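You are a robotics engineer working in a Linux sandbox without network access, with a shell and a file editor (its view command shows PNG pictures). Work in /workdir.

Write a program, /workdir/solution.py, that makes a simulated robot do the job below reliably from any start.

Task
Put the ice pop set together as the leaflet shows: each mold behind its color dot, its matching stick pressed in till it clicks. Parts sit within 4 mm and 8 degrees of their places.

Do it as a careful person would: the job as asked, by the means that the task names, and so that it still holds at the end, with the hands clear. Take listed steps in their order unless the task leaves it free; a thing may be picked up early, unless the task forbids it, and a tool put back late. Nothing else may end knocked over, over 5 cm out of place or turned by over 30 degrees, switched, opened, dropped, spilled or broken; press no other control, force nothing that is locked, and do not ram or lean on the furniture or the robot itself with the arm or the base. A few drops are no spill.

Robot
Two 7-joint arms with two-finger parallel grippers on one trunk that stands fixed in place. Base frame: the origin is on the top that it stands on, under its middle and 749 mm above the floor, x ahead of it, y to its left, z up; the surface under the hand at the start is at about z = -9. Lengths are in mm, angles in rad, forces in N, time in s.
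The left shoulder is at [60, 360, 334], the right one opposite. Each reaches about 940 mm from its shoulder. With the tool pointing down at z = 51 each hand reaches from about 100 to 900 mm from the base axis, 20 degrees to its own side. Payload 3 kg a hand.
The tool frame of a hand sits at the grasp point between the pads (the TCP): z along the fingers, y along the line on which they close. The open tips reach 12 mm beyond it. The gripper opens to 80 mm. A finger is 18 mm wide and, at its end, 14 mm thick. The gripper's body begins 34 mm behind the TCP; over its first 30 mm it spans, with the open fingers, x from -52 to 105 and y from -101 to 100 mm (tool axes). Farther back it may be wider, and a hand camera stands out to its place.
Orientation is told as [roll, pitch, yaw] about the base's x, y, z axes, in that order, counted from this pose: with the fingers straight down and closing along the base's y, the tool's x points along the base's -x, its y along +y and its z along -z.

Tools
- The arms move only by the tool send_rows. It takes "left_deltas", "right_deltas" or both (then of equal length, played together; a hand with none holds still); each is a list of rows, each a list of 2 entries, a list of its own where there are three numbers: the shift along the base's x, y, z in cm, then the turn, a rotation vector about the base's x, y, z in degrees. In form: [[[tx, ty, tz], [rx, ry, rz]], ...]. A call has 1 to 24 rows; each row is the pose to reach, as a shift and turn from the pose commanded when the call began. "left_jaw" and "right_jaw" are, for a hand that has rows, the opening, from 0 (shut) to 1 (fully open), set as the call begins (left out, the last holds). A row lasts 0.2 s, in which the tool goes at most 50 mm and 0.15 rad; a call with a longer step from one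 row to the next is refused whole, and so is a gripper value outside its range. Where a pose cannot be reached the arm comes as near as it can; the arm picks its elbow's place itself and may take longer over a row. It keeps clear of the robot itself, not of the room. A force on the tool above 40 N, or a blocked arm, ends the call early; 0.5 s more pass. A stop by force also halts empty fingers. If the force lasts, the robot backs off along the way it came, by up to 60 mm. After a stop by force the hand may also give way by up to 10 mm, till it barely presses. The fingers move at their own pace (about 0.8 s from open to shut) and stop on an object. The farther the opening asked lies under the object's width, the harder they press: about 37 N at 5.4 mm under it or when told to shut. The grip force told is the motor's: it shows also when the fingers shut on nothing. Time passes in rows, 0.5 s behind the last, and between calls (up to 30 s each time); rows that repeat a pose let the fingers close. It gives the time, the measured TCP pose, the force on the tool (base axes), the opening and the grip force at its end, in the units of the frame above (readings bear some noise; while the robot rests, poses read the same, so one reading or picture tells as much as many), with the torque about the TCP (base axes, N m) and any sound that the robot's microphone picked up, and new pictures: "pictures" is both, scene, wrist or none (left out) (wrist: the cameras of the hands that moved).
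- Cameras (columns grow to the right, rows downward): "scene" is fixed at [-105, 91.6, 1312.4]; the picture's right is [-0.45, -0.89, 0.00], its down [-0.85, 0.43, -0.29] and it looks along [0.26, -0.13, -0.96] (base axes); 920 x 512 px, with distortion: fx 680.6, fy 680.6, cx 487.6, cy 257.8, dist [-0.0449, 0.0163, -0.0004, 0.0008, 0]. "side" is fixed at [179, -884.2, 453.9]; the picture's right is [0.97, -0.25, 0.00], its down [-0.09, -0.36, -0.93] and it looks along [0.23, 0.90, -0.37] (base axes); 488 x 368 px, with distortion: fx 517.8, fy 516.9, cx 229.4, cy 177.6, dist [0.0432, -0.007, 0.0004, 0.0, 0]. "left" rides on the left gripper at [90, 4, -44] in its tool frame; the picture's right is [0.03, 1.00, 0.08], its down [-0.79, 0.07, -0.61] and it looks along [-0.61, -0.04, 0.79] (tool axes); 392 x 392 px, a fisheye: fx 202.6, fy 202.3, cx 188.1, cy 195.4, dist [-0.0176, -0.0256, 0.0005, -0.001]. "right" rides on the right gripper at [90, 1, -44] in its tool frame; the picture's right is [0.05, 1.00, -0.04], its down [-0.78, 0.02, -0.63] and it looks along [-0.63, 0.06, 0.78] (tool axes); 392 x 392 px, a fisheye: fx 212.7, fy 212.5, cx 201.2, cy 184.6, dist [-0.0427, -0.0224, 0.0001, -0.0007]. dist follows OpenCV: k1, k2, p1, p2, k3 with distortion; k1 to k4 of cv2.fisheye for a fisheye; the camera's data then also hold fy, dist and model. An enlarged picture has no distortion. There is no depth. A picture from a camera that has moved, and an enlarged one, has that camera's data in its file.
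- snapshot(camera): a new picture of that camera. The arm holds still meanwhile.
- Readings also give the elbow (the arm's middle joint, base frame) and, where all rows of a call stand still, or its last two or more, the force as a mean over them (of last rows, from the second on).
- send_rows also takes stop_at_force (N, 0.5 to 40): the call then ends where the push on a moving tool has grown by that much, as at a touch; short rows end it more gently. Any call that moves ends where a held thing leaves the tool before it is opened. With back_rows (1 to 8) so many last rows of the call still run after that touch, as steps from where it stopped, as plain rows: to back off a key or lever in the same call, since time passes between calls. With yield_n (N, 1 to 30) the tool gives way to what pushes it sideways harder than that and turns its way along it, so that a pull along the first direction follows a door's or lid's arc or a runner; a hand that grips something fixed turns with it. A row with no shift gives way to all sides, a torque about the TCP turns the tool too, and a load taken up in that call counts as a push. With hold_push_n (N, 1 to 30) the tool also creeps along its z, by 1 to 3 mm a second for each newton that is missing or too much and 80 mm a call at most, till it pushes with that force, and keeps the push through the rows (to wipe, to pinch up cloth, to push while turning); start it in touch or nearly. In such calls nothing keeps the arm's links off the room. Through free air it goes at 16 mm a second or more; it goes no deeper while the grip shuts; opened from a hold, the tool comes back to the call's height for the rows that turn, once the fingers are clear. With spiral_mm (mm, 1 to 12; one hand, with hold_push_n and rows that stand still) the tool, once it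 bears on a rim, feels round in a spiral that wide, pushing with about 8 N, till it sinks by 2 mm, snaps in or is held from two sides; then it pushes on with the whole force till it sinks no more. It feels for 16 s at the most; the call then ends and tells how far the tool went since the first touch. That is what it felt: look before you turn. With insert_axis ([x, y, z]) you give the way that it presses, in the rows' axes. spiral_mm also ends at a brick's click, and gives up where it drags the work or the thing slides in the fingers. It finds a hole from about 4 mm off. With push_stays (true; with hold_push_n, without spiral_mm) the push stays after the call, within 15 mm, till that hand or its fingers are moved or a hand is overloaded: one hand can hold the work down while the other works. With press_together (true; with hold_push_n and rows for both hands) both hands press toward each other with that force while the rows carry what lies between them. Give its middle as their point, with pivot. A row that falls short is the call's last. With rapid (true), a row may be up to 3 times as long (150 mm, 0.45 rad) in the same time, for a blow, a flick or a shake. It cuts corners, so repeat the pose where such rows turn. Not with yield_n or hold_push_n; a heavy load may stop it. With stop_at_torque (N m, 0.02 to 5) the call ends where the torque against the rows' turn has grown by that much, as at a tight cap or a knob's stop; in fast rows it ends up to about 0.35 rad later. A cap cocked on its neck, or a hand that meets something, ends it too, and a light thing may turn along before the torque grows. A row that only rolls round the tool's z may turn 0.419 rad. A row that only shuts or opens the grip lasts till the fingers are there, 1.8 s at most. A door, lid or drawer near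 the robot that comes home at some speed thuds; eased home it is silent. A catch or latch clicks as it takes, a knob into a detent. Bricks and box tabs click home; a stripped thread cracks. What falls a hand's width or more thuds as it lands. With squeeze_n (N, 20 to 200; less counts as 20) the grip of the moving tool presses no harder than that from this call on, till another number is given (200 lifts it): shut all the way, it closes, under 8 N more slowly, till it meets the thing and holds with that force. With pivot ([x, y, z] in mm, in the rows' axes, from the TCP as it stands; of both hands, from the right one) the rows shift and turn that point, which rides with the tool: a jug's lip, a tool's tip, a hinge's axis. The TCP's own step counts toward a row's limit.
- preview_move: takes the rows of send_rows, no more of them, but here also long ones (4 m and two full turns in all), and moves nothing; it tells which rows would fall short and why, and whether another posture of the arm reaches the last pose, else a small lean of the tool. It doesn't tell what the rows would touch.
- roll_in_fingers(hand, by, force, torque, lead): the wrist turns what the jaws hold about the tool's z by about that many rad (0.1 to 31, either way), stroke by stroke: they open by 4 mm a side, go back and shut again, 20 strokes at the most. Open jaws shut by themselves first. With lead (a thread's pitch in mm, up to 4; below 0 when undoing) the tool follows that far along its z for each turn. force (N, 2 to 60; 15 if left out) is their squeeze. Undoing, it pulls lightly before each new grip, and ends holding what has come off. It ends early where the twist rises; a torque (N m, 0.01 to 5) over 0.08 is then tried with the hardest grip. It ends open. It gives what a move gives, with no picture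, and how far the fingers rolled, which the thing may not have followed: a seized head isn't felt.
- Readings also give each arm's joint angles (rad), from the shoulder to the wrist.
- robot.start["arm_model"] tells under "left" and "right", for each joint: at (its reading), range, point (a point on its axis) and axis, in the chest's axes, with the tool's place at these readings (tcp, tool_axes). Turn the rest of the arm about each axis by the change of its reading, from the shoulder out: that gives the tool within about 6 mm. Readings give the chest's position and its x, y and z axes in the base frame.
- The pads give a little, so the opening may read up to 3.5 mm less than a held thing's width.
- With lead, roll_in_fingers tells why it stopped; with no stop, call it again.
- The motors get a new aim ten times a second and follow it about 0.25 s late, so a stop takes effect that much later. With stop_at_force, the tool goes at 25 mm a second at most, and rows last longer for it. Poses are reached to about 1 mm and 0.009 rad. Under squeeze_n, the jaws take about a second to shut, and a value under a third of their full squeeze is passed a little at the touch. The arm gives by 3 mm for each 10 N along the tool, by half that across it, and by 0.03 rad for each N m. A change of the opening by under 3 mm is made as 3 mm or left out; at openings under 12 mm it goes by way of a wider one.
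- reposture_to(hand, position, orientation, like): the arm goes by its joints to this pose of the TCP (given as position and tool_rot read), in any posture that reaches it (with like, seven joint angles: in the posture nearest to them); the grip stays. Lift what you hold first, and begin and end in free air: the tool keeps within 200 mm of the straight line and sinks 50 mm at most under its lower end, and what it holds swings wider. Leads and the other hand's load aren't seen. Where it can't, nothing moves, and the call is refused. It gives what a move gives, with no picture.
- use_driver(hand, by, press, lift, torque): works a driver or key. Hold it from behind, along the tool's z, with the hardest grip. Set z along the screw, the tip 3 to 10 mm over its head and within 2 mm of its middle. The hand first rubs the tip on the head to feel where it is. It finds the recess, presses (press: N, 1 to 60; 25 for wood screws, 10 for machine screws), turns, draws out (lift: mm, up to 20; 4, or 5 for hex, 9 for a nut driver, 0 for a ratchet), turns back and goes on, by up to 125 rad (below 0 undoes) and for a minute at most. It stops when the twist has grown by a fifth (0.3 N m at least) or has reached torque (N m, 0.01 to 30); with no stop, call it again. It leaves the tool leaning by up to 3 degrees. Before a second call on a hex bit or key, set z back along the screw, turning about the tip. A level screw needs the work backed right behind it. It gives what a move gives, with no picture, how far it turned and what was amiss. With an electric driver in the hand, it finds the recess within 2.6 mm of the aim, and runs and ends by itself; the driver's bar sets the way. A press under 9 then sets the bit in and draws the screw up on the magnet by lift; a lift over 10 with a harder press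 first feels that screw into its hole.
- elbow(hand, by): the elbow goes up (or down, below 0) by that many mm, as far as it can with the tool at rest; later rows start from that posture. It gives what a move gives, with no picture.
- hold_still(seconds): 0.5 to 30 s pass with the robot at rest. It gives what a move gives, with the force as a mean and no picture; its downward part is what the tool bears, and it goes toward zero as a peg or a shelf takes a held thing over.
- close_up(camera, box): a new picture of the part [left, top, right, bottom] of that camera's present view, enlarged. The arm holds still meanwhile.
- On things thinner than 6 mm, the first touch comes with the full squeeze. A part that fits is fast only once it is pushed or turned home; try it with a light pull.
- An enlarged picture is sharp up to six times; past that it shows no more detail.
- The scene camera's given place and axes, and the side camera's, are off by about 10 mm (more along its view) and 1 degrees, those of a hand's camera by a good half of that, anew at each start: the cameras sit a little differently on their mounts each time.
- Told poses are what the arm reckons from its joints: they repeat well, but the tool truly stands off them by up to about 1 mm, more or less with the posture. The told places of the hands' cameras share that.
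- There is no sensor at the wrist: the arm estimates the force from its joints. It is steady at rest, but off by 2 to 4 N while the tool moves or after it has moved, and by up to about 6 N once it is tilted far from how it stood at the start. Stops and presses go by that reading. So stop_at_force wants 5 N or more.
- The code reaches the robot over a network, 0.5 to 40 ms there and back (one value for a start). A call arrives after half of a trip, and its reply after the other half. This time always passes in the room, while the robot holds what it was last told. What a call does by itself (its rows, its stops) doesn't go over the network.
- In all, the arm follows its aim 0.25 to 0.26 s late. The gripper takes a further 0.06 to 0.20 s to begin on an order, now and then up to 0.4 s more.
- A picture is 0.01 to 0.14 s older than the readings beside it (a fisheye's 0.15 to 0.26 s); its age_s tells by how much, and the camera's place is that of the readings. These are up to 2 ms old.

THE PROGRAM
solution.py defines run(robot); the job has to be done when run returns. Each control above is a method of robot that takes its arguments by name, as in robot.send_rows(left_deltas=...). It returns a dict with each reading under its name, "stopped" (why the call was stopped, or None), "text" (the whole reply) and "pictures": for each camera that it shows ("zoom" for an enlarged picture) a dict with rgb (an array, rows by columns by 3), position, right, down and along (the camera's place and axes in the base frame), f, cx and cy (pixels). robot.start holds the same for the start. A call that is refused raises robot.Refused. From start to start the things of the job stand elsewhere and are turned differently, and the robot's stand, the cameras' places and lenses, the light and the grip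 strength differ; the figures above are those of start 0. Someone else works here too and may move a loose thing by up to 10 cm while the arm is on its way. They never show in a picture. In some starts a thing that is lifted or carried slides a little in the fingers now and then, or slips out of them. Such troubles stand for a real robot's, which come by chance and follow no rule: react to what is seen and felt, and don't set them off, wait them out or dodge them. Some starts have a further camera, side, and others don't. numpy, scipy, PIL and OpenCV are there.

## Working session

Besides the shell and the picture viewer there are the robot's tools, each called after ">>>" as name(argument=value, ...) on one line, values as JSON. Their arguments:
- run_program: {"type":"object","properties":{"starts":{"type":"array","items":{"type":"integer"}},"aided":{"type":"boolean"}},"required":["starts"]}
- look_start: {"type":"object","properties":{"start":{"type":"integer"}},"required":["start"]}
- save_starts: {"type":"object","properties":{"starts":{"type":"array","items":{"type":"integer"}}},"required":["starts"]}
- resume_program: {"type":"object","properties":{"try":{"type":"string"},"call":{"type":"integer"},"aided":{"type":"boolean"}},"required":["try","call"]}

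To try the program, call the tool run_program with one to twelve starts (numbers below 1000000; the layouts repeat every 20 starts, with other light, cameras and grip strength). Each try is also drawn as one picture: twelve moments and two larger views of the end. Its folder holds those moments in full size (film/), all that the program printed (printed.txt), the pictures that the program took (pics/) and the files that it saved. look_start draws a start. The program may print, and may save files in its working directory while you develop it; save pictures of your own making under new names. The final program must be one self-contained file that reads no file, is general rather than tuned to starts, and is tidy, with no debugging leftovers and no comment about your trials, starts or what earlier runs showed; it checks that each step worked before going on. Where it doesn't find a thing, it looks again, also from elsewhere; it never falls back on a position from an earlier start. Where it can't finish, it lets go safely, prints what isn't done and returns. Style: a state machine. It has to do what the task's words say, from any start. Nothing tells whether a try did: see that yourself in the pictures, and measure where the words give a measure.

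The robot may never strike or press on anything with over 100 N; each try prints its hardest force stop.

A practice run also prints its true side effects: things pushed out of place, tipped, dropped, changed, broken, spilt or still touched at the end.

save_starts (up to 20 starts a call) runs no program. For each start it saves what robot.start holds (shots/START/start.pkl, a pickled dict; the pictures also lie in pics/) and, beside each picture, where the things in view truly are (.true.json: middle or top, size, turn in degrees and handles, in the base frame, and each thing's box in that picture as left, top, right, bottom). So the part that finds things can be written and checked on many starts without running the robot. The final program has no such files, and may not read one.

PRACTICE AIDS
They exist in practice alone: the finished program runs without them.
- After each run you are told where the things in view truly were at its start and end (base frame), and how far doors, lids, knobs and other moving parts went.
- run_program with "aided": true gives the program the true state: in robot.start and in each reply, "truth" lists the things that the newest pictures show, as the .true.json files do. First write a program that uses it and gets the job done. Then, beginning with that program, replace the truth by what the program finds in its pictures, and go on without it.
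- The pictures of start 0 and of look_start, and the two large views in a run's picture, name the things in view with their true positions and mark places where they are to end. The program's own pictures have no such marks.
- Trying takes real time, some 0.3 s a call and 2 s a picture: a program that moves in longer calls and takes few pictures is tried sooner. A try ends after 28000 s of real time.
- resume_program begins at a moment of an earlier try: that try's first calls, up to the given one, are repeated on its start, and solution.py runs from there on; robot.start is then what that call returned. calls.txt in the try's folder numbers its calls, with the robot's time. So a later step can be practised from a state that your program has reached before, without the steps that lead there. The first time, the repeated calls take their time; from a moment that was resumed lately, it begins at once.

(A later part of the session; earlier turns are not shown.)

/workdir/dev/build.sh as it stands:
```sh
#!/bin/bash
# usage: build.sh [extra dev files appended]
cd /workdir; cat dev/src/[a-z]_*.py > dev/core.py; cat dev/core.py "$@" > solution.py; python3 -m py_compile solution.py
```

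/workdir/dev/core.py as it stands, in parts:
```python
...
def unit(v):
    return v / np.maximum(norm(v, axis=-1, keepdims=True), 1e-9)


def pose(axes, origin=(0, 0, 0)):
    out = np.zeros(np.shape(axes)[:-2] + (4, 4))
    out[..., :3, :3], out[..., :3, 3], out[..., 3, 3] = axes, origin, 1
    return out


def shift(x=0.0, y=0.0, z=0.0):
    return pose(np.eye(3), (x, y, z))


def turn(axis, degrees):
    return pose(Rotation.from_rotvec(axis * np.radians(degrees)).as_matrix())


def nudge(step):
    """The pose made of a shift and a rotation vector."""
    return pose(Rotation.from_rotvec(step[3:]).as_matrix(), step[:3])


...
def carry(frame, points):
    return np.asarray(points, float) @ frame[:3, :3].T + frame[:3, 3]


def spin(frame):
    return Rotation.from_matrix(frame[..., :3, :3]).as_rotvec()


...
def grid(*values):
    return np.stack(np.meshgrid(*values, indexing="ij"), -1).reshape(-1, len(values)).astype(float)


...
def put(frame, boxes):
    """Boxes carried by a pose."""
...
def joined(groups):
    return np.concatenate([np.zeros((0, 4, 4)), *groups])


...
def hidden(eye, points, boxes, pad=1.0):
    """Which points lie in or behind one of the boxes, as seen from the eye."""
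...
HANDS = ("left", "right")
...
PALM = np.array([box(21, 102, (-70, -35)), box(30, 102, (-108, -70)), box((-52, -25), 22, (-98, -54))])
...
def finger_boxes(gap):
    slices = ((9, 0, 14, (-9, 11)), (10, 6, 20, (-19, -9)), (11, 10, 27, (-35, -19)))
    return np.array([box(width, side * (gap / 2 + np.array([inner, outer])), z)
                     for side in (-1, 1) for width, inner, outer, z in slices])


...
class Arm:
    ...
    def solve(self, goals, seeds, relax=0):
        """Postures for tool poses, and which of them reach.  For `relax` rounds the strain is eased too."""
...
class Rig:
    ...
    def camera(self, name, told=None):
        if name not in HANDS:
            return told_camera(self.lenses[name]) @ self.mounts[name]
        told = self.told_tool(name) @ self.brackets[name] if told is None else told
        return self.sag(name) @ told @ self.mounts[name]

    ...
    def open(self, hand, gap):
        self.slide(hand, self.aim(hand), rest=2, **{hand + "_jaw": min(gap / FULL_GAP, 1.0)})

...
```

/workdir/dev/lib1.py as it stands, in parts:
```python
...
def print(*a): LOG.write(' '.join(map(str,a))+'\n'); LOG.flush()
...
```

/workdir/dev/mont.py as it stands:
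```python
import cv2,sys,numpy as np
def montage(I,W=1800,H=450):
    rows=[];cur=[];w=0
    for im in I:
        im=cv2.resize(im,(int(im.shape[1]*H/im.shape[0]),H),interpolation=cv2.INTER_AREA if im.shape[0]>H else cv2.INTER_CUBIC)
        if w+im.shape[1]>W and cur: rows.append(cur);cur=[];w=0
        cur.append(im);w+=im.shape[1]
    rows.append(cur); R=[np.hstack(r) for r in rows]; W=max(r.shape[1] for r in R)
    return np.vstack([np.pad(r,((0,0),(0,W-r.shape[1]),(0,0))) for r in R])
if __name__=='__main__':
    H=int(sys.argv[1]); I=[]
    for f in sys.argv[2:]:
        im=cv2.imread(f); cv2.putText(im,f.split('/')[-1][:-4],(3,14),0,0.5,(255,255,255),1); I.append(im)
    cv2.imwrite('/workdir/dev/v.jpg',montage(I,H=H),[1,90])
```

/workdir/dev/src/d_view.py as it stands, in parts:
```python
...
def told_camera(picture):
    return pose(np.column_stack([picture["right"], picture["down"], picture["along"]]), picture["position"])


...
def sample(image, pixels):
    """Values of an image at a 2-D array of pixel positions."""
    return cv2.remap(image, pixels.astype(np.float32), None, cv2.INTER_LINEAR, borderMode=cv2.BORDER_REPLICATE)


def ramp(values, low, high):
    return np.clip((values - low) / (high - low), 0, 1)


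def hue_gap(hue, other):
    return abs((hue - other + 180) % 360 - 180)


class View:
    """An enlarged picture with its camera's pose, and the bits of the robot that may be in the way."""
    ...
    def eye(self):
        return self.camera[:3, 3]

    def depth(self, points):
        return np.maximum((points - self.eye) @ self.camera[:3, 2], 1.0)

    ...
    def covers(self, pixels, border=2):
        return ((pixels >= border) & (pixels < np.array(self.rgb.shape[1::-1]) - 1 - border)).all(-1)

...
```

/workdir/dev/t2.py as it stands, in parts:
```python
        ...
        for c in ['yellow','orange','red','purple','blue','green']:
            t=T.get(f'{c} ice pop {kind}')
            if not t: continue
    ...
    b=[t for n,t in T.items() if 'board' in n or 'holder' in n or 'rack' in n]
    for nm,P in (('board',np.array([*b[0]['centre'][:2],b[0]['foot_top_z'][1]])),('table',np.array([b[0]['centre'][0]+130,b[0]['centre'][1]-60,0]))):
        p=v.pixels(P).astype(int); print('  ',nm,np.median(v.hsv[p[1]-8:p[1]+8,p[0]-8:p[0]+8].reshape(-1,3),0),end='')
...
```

View /workdir/dev/v.jpg

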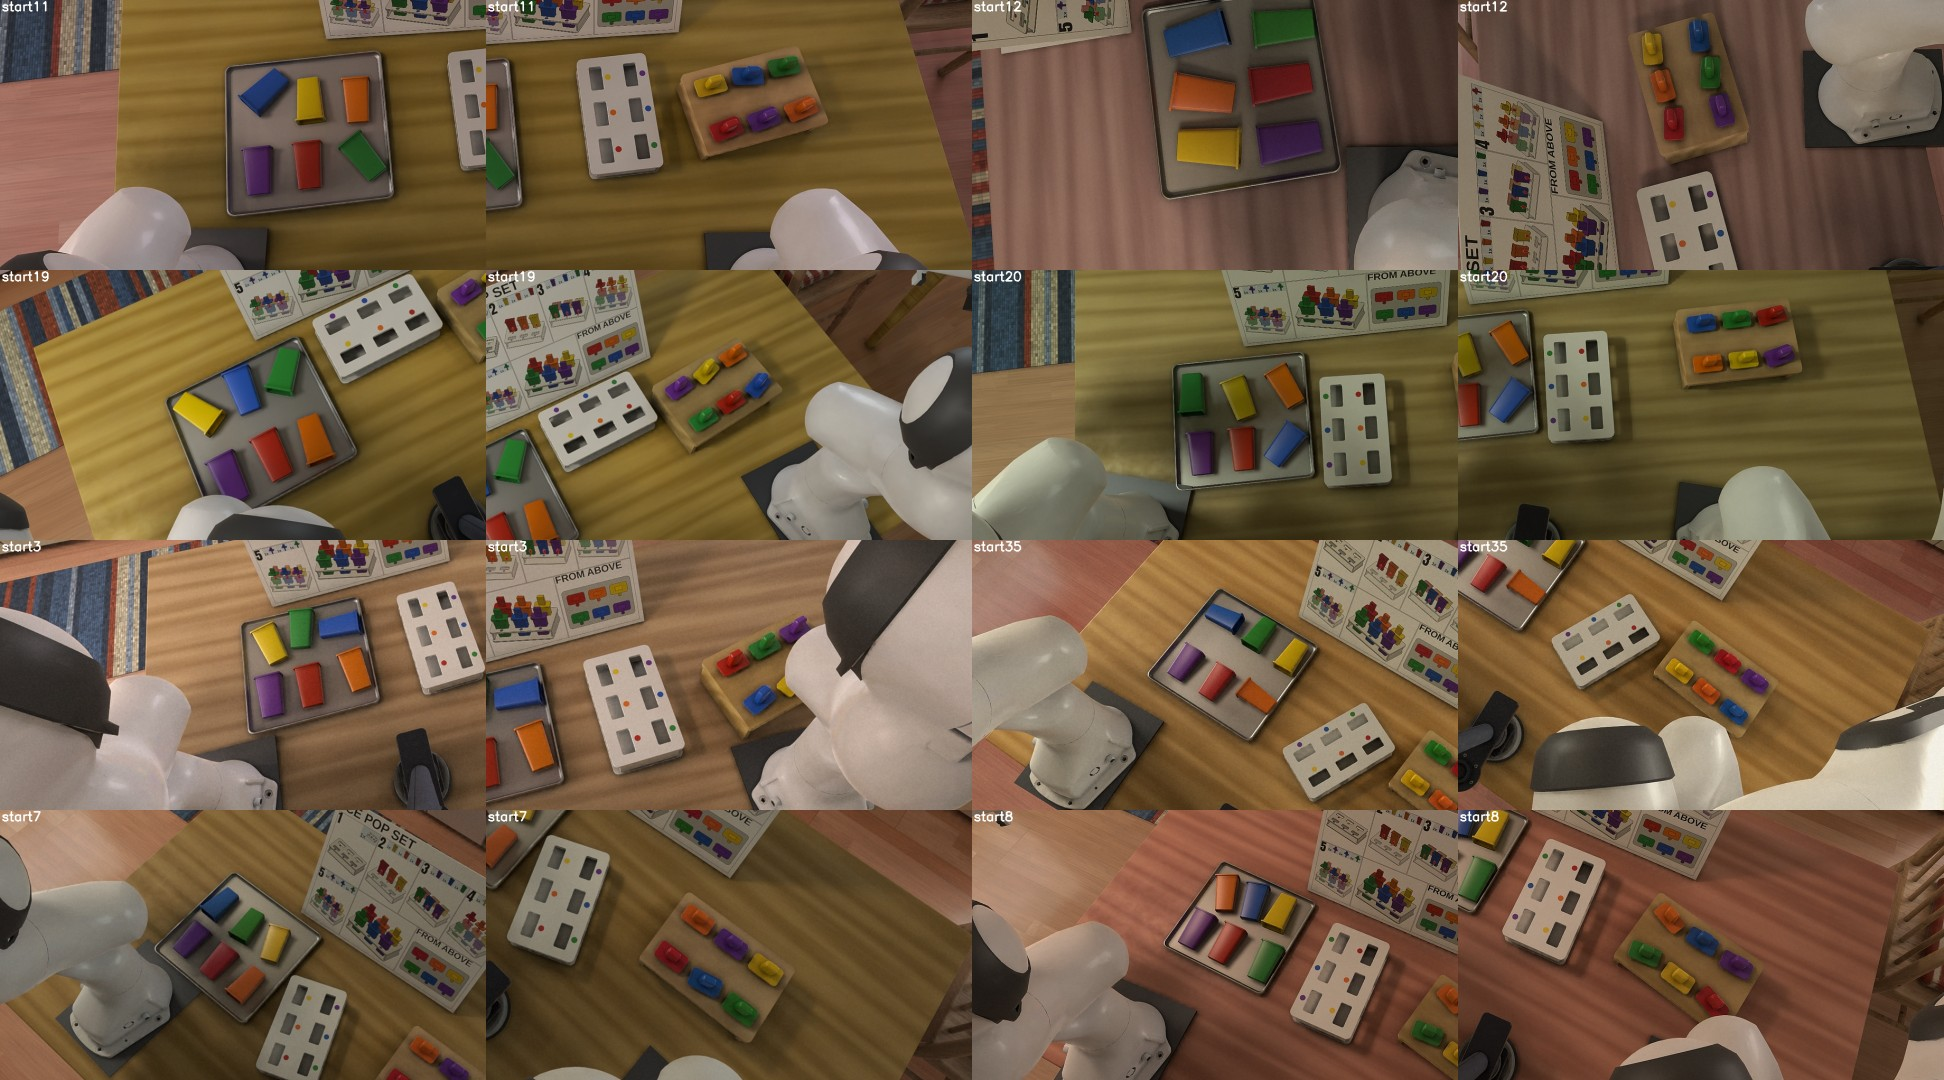

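```bash
cd /workdir && sed -i "s/    for nm,P in ((/    if not b: b=[dict(centre=np.mean([t['centre'] for n,t in T.items() if 'stick' in n],0),foot_top_z=[0,60])]\n    for nm,P in ((/" dev/t2.py && python3 dev/t2.py | tail -24
```

```text
   mold y  54 0.98 185 | o  29 0.96 140 | r   6 0.81 129 | p 270 0.64  99 | b 223 0.75 165 | g 128 0.69 108
   stick y  52 0.98 134 | o  27 0.99 122 | r   8 0.95 111 | p 273 0.69 100 | b 222 0.81 118 | g 124 0.67  92
   board [ 41.51   0.44 112.57]   table [ 44.79   0.57 124.63]
runs/010_start20 dots [ 50.  25.   2. 272. 220. 120.] [1.06 1.05 0.89]
   mold y  53 0.94  94 | o  30 0.95 118 | r   8 0.75 100 | p 273 0.53  77 | b 225 0.63 121 | g 126 0.65  67
   stick y  50 0.98 119 | o  27 0.97 132 | r   7 0.95  95 | p 276 0.70  79 | b 221 0.79  98 | g 122 0.74  65
   board [ 36.96   0.44 106.37]   table [46.11  0.43 99.02]
runs/010_start3 dots [ 52.  27.   3. 275. 220. 123.] [1.1  0.99 0.91]
   mold y  53 0.83 185 | o  29 0.89 165 | r   8 0.79 130 | p 273 0.51 124 | b 222 0.74 162 | g 126 0.56 121
   stick y 228 0.02 176 | o 238 0.01 181 | r   8 0.91 113 | p 276 0.67  93 | b 221 0.79 142 | g 120 0.68  77
   board [ 39.56   0.49 116.73]   table [ 33.3    0.34 136.91]
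runs/010_start35 dots [ 48.  22. 355. 271. 217. 114.] [1.11 1.02 0.87]
   mold y  51 0.94 152 | o  25 0.85 140 | r  -0 0.53 140 | p 272 0.37 137 | b 221 0.71 142 | g 120 0.63  95
   stick y  47 0.94 138 | o  21 0.86 141 | r  -2 0.84 111 | p 272 0.68  91 | b 218 0.78 113 | g 112 0.73  78
   board [ 37.46   0.45 127.69]   table [ 37.29   0.5  138.92]
runs/010_start7 dots [ 50.  23. 359. 273. 219. 119.] [1.1  1.02 0.87]
   mold y  46 0.63 140 | o  21 0.74 104 | r  -8 0.63  88 | p 265 0.62  80 | b 219 0.71 112 | g 119 0.55  83
   stick y  47 0.92  95 | o  21 0.87  94 | r  -4 0.78  81 | p 269 0.68  66 | b 219 0.77  89 | g 117 0.63  63
   board [ 32.75   0.35 100.65]   table [38.5   0.45 99.75]
runs/010_start8 dots [ 49.  24.   0. 274. 220. 117.] [1.16 1.   0.84]
   mold y  51 0.88 137 | o  21 0.58 150 | r   3 0.43 133 | p 275 0.25 138 | b 227 0.51 119 | g 121 0.41  89
   stick y  48 0.85 107 | o  25 0.87 111 | r   2 0.79  89 | p 278 0.63  59 | b 220 0.69  66 | g 111 0.60  57
   board [ 37.76   0.45 100.54]   table [ 15.45   0.38 112.71]
['ice pop stand', 'red ice pop mold', 'orange ice pop mold', 'yellow ice pop mold', 'green ice pop mold', 'blue ice pop mold', 'purple ice pop mold', 'red ice pop stick', 'orange ice pop stick', 'yellow ice pop stick', 'green ice pop stick', 'blue ice pop stick', 'purple ice pop stick']
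```

```bash
cd /workdir && cat > dev/src/b_shapes.py <<'E'
# ---------------------------------------------------------------- the things, at their nominal size

HUES = {"red": 0, "orange": 24, "yellow": 50, "green": 120, "blue": 220, "purple": 273}
STAND_HEIGHT, STAND_FLOOR, DOT_RADIUS = 49.5, 7.0, 5.8
# The stand's frame lies in the middle of its top plate, with y toward the back row.
SLOTS = np.array([(x, y, 0.0) for y in (32, -32) for x in (68, 0, -68)])
DOTS = SLOTS - 21 * Y
PLATE_SPOTS = np.concatenate([grid((-90, -68, -34, 0, 34, 68, 90), (-8, 55), [0]), grid((-34, 34), (-32, 32), [0])])


def loft(*rings):
    """The corner points of a convex piece from rounded rectangles: (z, half x, half y, radius)."""
    angles = np.radians(grid((0, 90, 180, 270), (0.1, 30, 60, 89.9)).sum(1))
    ways = np.column_stack([np.cos(angles), np.sin(angles), 0 * angles])
    return np.concatenate([np.sign(ways) * (x - r, y - r, 0) + r * ways + z * Z for z, x, y, r in rings])


E
cat > dev/src/f_parts.py <<'E'
# ---------------------------------------------------------------- finding the parts

def outline(view, pieces, count=160):
    """Points on the visible silhouette of convex pieces, and their outward normals in the picture."""
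    polygons = []
    for piece in pieces:
        pixels = view.pixels(piece)
        order = cv2.convexHull(pixels.astype(np.float32), returnPoints=False)[:, 0]
        order = np.r_[order, order[0]]
        edges = np.diff(pixels[order], axis=0)
        run = np.r_[0, np.cumsum(norm(edges, axis=1))]
        polygons.append((piece[order], pixels[order[1:]], unit(edges[:, ::-1] * (1, -1)), run))
    spacing = sum(polygon[3][-1] for polygon in polygons) / count
    points, normals = [], []
    for own, (loop, _, outward, run) in enumerate(polygons):
        at = np.arange(spacing / 2, run[-1], spacing)
        spots = np.column_stack([np.interp(at, run, loop[:, axis]) for axis in range(3)])
        pixels = view.pixels(spots)
        keep = np.ones(len(at), bool)
        for other, (_, rim, facing_out, _) in enumerate(polygons):
            if other != own:
                keep &= (pixels @ facing_out.T > (rim * facing_out).sum(1)).any(1)
        points.append(spots[keep])
        normals.append(outward[np.searchsorted(run, at) - 1][keep])
    return np.concatenate(points), np.concatenate(normals)


E
dev/build.sh; cat > dev/shape.py <<'E'
from data import *
L=pickle.load(open('runs/006_start6/log.pkl','rb'))
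T0={t['name']:t for t in L[0]['truth']}; print({k:v['size'] for k,v in T0.items()})
for i in (12,15,16,18,19,30,31,33,36): print(i,L[i]['cam'],L[i]['tag'],[(t['name'],t['centre'],t['yaw'],t['tilt']) for t in L[i]['truth'] if 'orange' in t['name']],L[i]['poses']['right'][0],L[i]['poses']['left'][0],L[i]['gaps'])
I=[cv2.resize(L[i]['pic']['rgb'][:,:,::-1],None,fx=2.4,fy=2.4,interpolation=cv2.INTER_CUBIC) for i in (32,34,15,33)]
cv2.imwrite('dev/v.jpg',(montage(I,W=1900,H=940)/255.)**.7*255,[1,90])
E
python3 dev/shape.py
```

```text
{'ice pop stand': [217.0, 129.0, 50.0], 'red ice pop mold': [53.0, 30.0, 85.0], 'orange ice pop mold': [53.0, 30.0, 85.0], 'yellow ice pop mold': [53.0, 30.0, 85.0], 'green ice pop mold': [53.0, 30.0, 85.0], 'blue ice pop mold': [53.0, 30.0, 85.0], 'purple ice pop mold': [53.0, 30.0, 85.0], 'red ice pop stick': [56.0, 33.0, 99.0], 'orange ice pop stick': [56.0, 33.0, 99.0], 'yellow ice pop stick': [56.0, 33.0, 99.0], 'green ice pop stick': [56.0, 33.0, 99.0], 'blue ice pop stick': [56.0, 33.0, 99.0], 'purple ice pop stick': [56.0, 33.0, 99.0], 'bamboo drying board': [227.0, 155.0, 66.0], 'mold tray': [270.0, 260.0, 15.0]}
12 right offered [('orange ice pop mold', [350.0, 24.0, 222.0], 0.0, 41), ('orange ice pop stick', [328.0, -283.0, 61.0], 105.0, 0)] [350.  -50.3 306.3] [349.7  30.  220.1] {'left': 43.3, 'right': 45.0}
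15 left taken [('orange ice pop mold', [350.0, 24.0, 221.0], 0.0, 42), ('orange ice pop stick', [328.0, -283.0, 61.0], 105.0, 0)] [350.   -3.2 251.7] [350.4  65.5 283.8] {'left': 60.4, 'right': 29.3}
16 right taken [('orange ice pop mold', [350.0, 24.0, 221.0], 0.0, 42), ('orange ice pop stick', [328.0, -283.0, 61.0], 105.0, 0)] [350.   -3.2 251.7] [350.4  65.5 283.8] {'left': 60.4, 'right': 29.3}
18 right placed [('orange ice pop mold', [303.0, 43.0, 46.0], 29.0, 0), ('orange ice pop stick', [328.0, -283.0, 61.0], 105.0, 0)] [304.1  42.4 193.8] [330.  499.9 299.8] {'left': 60.4, 'right': 40.3}
19 side placed [('orange ice pop mold', [303.0, 43.0, 46.0], 29.0, 0), ('orange ice pop stick', [328.0, -283.0, 61.0], 105.0, 0)] [304.1  42.4 193.8] [330.  499.9 299.8] {'left': 60.4, 'right': 40.3}
30 right stick [('orange ice pop mold', [303.0, 43.0, 46.0], 29.0, 0), ('orange ice pop stick', [327.0, -282.0, 182.0], 105.0, 0)] [ 327.2 -282.6  211.5] [330.1 500.1 300. ] {'left': 60.4, 'right': 12.3}
31 left stick [('orange ice pop mold', [303.0, 43.0, 46.0], 29.0, 0), ('orange ice pop stick', [349.0, -58.0, 196.0], 179.0, 2)] [350.6 -59.  225.8] [357.2  39.8 220.6] {'left': 60.4, 'right': 12.3}
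33 left stick [('orange ice pop mold', [303.0, 43.0, 46.0], 29.0, 0), ('orange ice pop stick', [350.0, -54.0, 200.0], 90.0, 3)] [350.5 -57.  229.3] [356.5  39.3 218.3] {'left': 60.4, 'right': 12.3}
36 side placed [('orange ice pop mold', [303.0, 42.0, 46.0], 29.0, 0), ('orange ice pop stick', [303.0, 42.0, 80.0], -151.0, 0)] [303.9  42.2 217.3] [330.2 499.7 300. ] {'left': 60.4, 'right': 30.4}[ WARN:0@0.384] global loadsave.cpp:1063 imwrite_ Unsupported depth image for selected encoder is fallbacked to CV_8U.
```

View /workdir/dev/v.jpg

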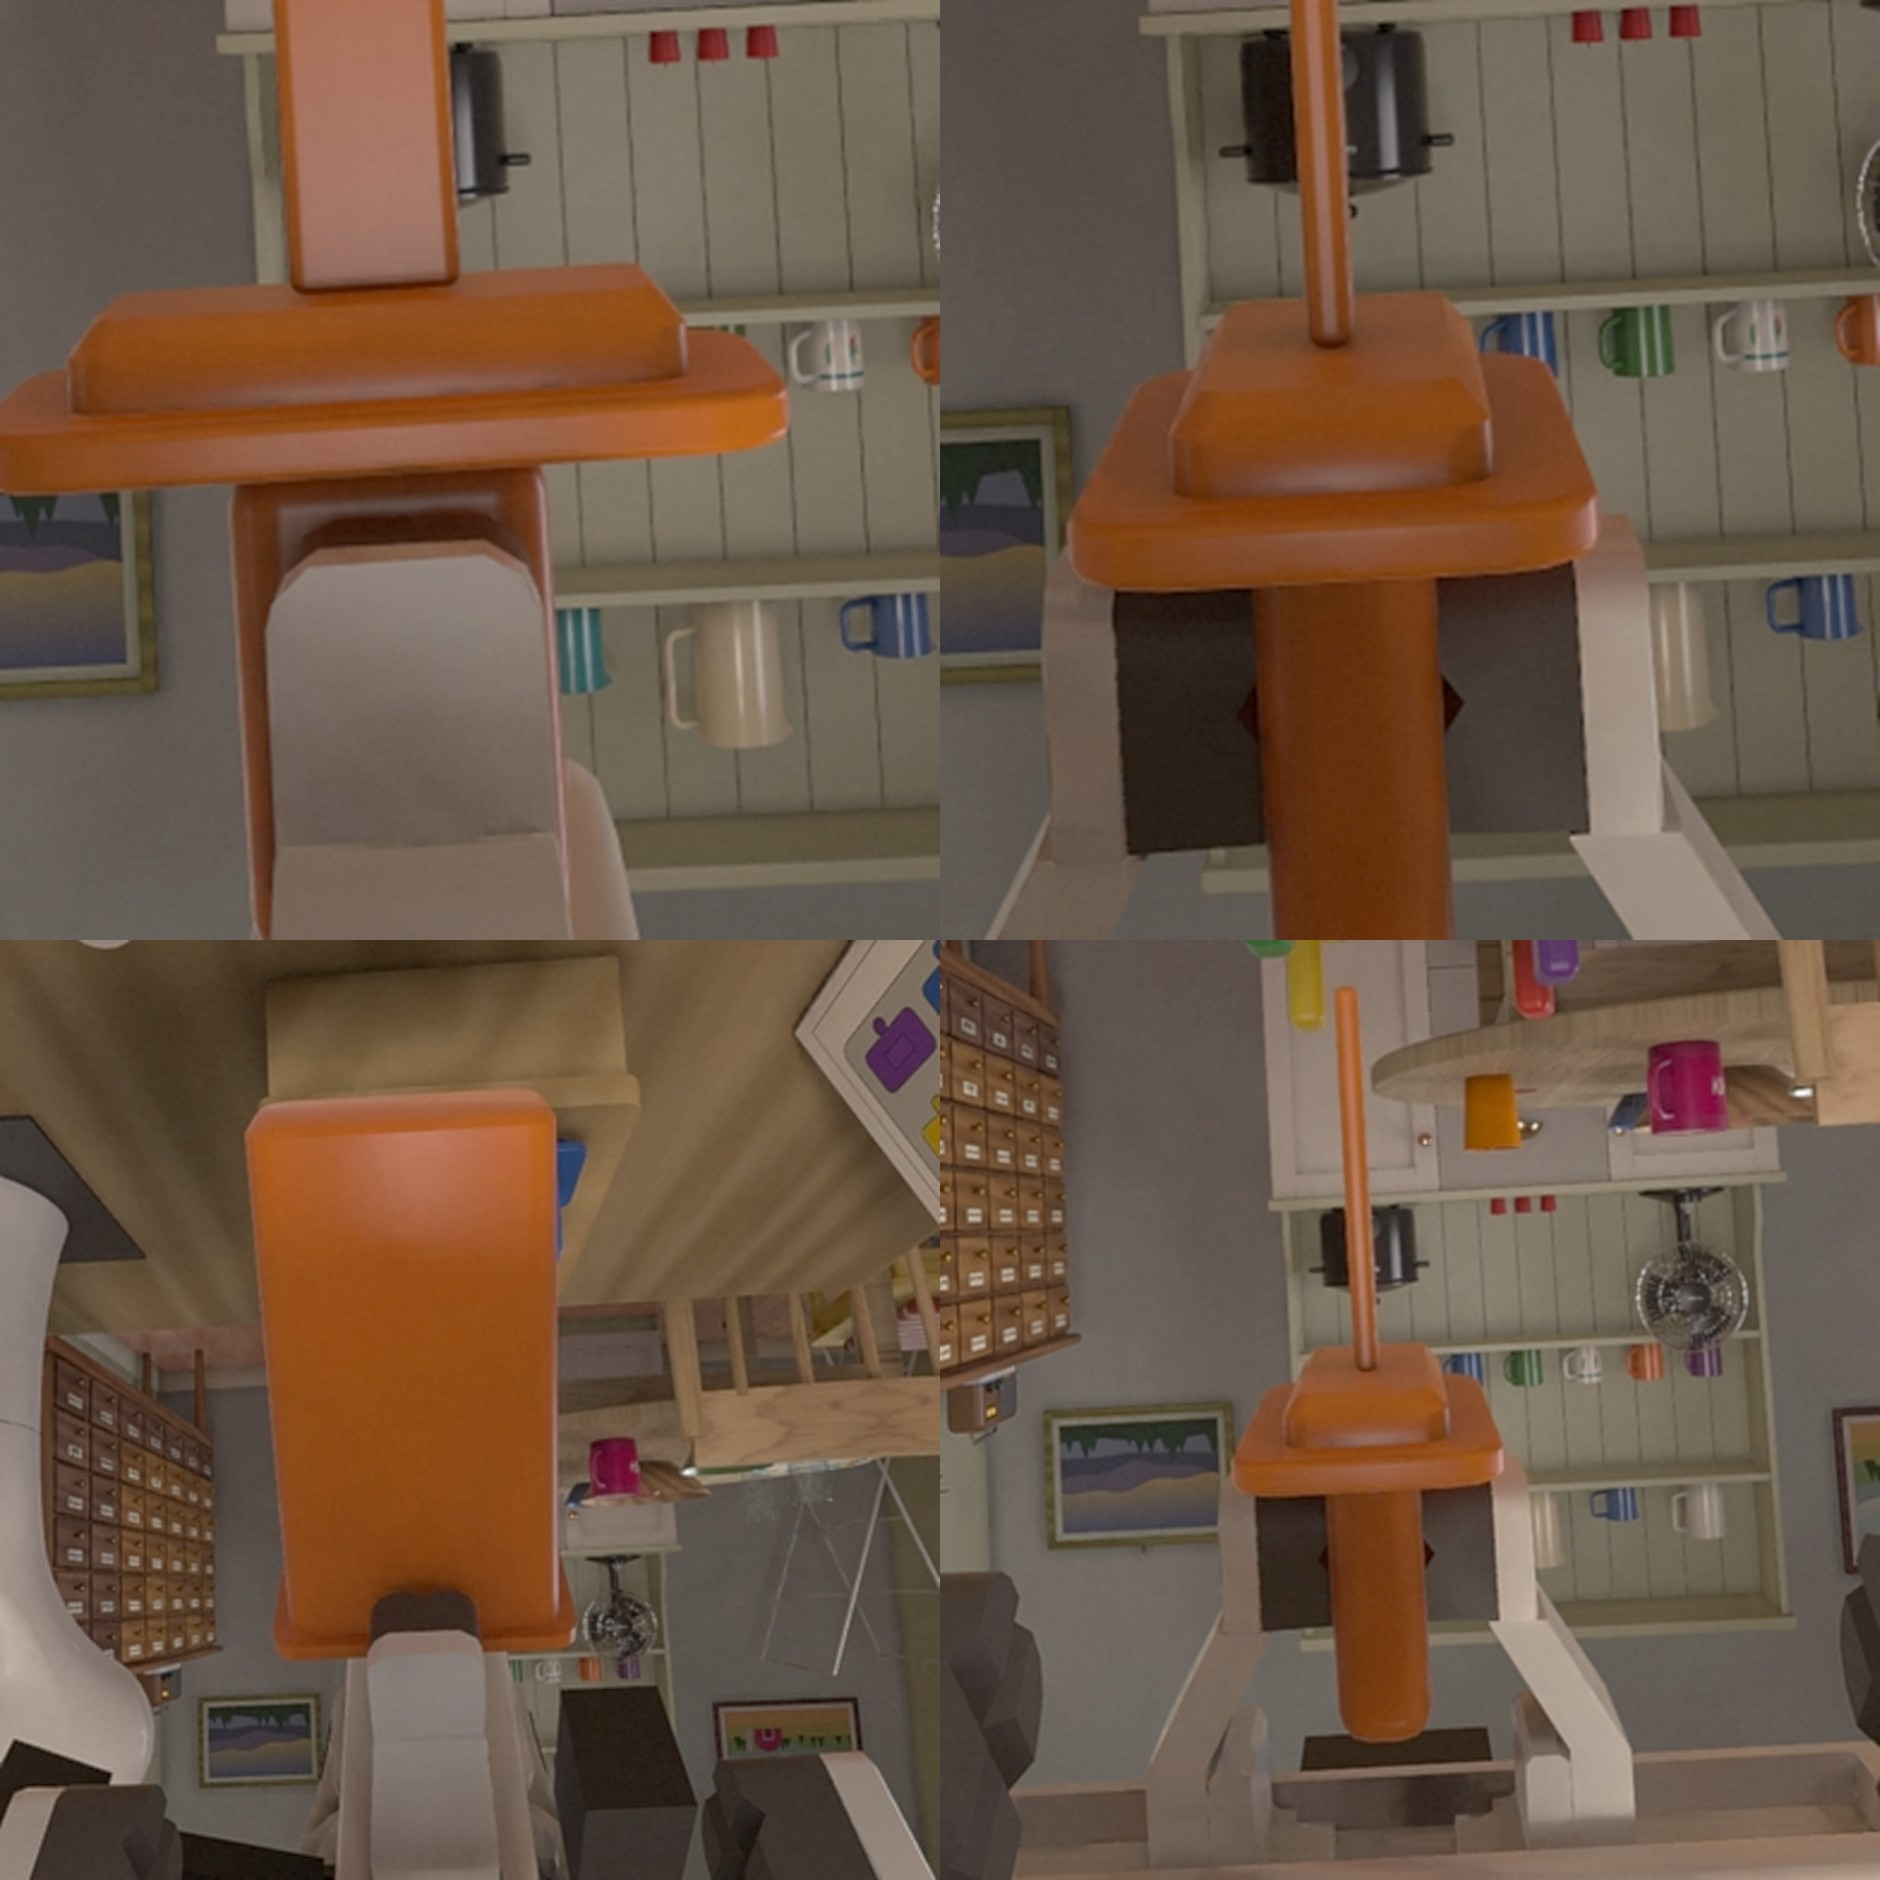

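```bash
cd /workdir && cat >> dev/src/f_parts.py <<'E'
def edge_misses(view, image, pieces, reach, screens):
    """Along the silhouette: its points, the way out, how far off the color's edge lies (mm) and how sharp it is."""
    points, normals = outline(view, pieces)
    pixels = view.pixels(points)
    shown = view.covers(pixels, 4) & ~hidden(view.eye, points, joined([view.blinds, screens]))
    points, normals, pixels = points[shown], normals[shown], pixels[shown]
    if not shown.any():
        return points, points, np.zeros(0), np.zeros(0)
    grain = view.depth(points) / view.focal
    pitch = np.maximum(reach / 8 / grain, 0.6)
    profile = sample(image, pixels[:, None] + (normals * pitch[:, None])[:, None] * np.arange(-11.5, 12)[:, None])
    means = (profile[:, :-2] + profile[:, 1:-1] + profile[:, 2:]) / 3
    drop = means[:, :-3] - means[:, 3:]
    steps = np.arange(-8, 9)
    best = (drop[:, 1:-1] * (1 - 0.5 * (steps / 8) ** 2)).argmax(1)
    before, peak, after = (drop[np.arange(len(best)), best + k] for k in range(3))
    place = steps[best] + np.clip(0.5 * (after - before) / np.maximum(2 * peak - before - after, 1e-6), -1, 1)
    slant = (normals * (pixels - view.middle)).sum(1, keepdims=True) / view.focal
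    return points, np.hstack([normals, -slant]) @ view.camera[:3, :3].T, place * pitch * grain, peak


E
python3 - <<'E'
import re
s=open('/workdir/dev/src/d_view.py').read()
s=s.rstrip('\n')+'''

    def tint(self, hue, leeway):
        """How strongly each pixel has this hue."""
        hues, saturation, value = np.moveaxis(self.hsv, 2, 0)
        return saturation * ramp(hue_gap(hues, hue), 2.2 * leeway, leeway) * ramp(value, 2, 12)


'''
open('/workdir/dev/src/d_view.py','w').write(s)
E
dev/build.sh; cat > dev/shape.py <<'E'
from data import *
L=pickle.load(open('runs/006_start6/log.pkl','rb'))
SC=1.004
def V(i):
    e=L[i]; bl=joined(put(pose(e['poses'][h][1],e['poses'][h][0]),joined([finger_boxes(e['gaps'][h]),PALM])) for h in HANDS)
    return View(e['pic'],told_camera(e['pic']),np.array([1.12,1,.88]),bl)
def mold(p):
    rx,ry,rh,rr,tx,ty,tr,bx,by,br,ch,cw=p
    return [loft((0,rx-.5,ry-.5,rr),(-.7,rx,ry,rr),(-rh+.7,rx,ry,rr),(-rh,rx-.5,ry-.5,rr)),loft((-rh,tx,ty,tr),(-84.4+ch,bx,by,br),(-84.4,bx-cw,by-cw,br*.6))]
pm=np.array([26.3,14.85,3.5,5,23.8,12.3,4,20,9.5,4,3,2.]); sm=np.array([.02,.05]+[1]*10)
def stick(p):
    gx,gy,gh,gr,hx,hy,hr,top,px,py,ph,pc,bx,by=p
    return [loft((0,gx-.7,gy-.7,gr),(1,gx,gy,gr),(gh-1,gx,gy,gr),(gh,gx-.7,gy-.7,gr)),loft((gh,hx,hy,hr),(top-hr,hx,hy,hr),(top-.3*hr,hx-.3*hr,hy-.3*hr,.7*hr),(top,hx-hr,hy-hr,.1)),
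      loft((0,px,py,3),(-ph+pc,px,py,3),(-ph,px-pc*.7,py-pc*.7,1.5)),loft((-ph,bx,by,by),(top-98.7,bx,by,by))]
ps=np.array([27.7,16.4,4,6,11,6.25,3,41,21.5,10,7,3.5,6,1.5]); ss=np.array([.02,.05]+[1]*12)
def tp(i,c,kind):
    t=[t for t in L[i]['truth'] if t['name']==f'{c} ice pop {kind}'][0]
    return shift(*t['centre'])@turn(Z,t['yaw'])@turn(X,t['tilt'] if t['tilt']>10 else 0)@shift(0,0,42.2 if kind=='mold' else 8.3)
I=[]
for f,p0,sp,kind,items in ((mold,pm,sm,'mold',[(i,'orange') for i in (11,12,15,16,17)]+[(i,'red') for i in (21,22,25,26,27)]),(stick,ps,ss,'stick',[(i,'orange') for i in (30,31,32,33,34)]+[(37,'red')])):
    p=p0.copy(); VS=[V(i) for i,c in items]; P=[tp(i,c,kind) for i,c in items]; TI=[v.tint(HUES[c]-2,9) for v,(i,c) in zip(VS,items)]
    n=len(p); N=n+6*len(items)
    for it,reach in enumerate([6,6,6,4,4,3,3,2,2,2,1.5,1.5,1.5,1,1,1,1,1,1,1]):
        H=np.zeros((N,N)); g=np.zeros(N); rs=[]
        for k,(v,T,im) in enumerate(zip(VS,P,TI)):
            pc=lambda p:[carry(T,a*SC) for a in f(p)]
            pts,out,miss,pk=edge_misses(v,im,pc(p),reach,np.zeros((0,4,4)))
            J=np.zeros((len(pts),N)); J[:,n+6*k:n+6*k+6]=np.c_[out,np.cross(pts-T[:3,3],out)]
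            def sd(pieces):
                px=v.pixels(pts); d=[]
                for a in pieces:
                    h=cv2.convexHull(v.pixels(a).astype('f4'))[:,0].astype(float); nn=unit((np.roll(h,-1,0)-h)[:,::-1]*(1,-1)); d.append((px@nn.T-(h*nn).sum(1)).max(1))
                return np.min(d,0)*v.depth(pts)/v.focal
            for j in range(n): e=np.eye(n)[j]*.1; J[:,j]=-(sd(pc(p+e))-sd(pc(p-e)))/.2
            w=ramp(pk,.05,.35)/(1+(miss/(reach/4))**2)**2; H+=J.T@(J*w[:,None]); g+=J.T@(w*miss); rs.append(np.median(abs(miss)))
        pr=np.r_[1/sp**2*(1e3 if it<5 else .1),np.tile([.02]*3+[30]*3,len(items))]; g[:n]-=pr[:n]*(p-p0)
        x=np.linalg.solve(H+np.diag(pr),g); p+=x[:n]
        P=[shift(*T[:3,3])@nudge(x[n+6*k:n+6*k+6])@shift(*-T[:3,3])@T for k,T in enumerate(P)]
    print(kind,p,np.array(rs)); 
    for (i,c),T in zip(items,P): print(i,(T@shift(0,0,-42.2 if kind=='mold' else -8.3)-tp(i,c,kind)@shift(0,0,-42.2 if kind=='mold' else -8.3))[:3,3],np.degrees(spin(T@inv(tp(i,c,kind)))))
    for v,T in zip(VS,P):
        im=cv2.resize(((v.rgb[...,::-1]/255).clip(0,1)**.7*255).astype('u1'),None,fx=2,fy=2)
        for u in v.pixels(outline(v,[carry(T,a*SC) for a in f(p)],300)[0]): cv2.circle(im,tuple(((u+.5)*2).astype(int)),1,(0,255,0),-1)
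        I.append(im)
cv2.imwrite('dev/v.jpg',montage([I[k] for k in (0,1,2,3,7,8,10,11,12,13,14,15)],W=1900,H=470),[1,90])
E
python3 dev/shape.py
```

```text
mold [26.3  14.88  3.47  4.19 22.51 12.06  4.09 20.12  9.1   4.43  2.47  1.77] [0.57 0.08 0.1  0.16 0.07 0.11 0.06 0.08 0.15 0.08]
11 [-6.51 -2.29  2.65] [ 0.7   5.81 -3.01]
12 [-6.08 -3.83  2.47] [0.9  0.06 0.82]
15 [-6.15 -2.99 -1.92] [-3.15 -0.56  0.  ]
16 [-4.81 -4.38  1.24] [-0.32 -0.29  0.3 ]
17 [-3.17 -5.    5.08] [ 1.11 -0.07  1.17]
21 [ 1.69 -5.29 -4.33] [-0.63 -0.05 -0.58]
22 [-4.1  -4.01  1.45] [ 0.44 -0.58  0.03]
25 [-4.92 -4.74 -2.09] [-1.98 -0.58 -1.04]
26 [-3.75 -2.77  1.78] [-0.08 -5.38  6.14]
27 [-3.86 -4.75  4.54] [0.53 0.22 0.26]
stick [27.7  16.39  4.35  5.84 10.87  6.1   3.05 41.69 21.39 10.36  6.34  3.23  6.19  1.33] [0.18 0.05 0.05 0.12 0.09 0.14]
30 [-3.89  4.28  2.34] [1.17 0.15 2.59]
31 [-5.51 -2.56 -1.32] [1.87 0.37 0.04]
32 [-5.49 -2.75 -1.26] [ 1.26  0.35 -0.66]
33 [-5.22  4.83 -2.38] [ 2.59 -0.35  0.58]
34 [-5.47 -2.96 -1.73] [ 2.7   0.15 -0.32]
37 [-3.48  2.71  2.03] [-0.05  0.32  0.7 ]
```

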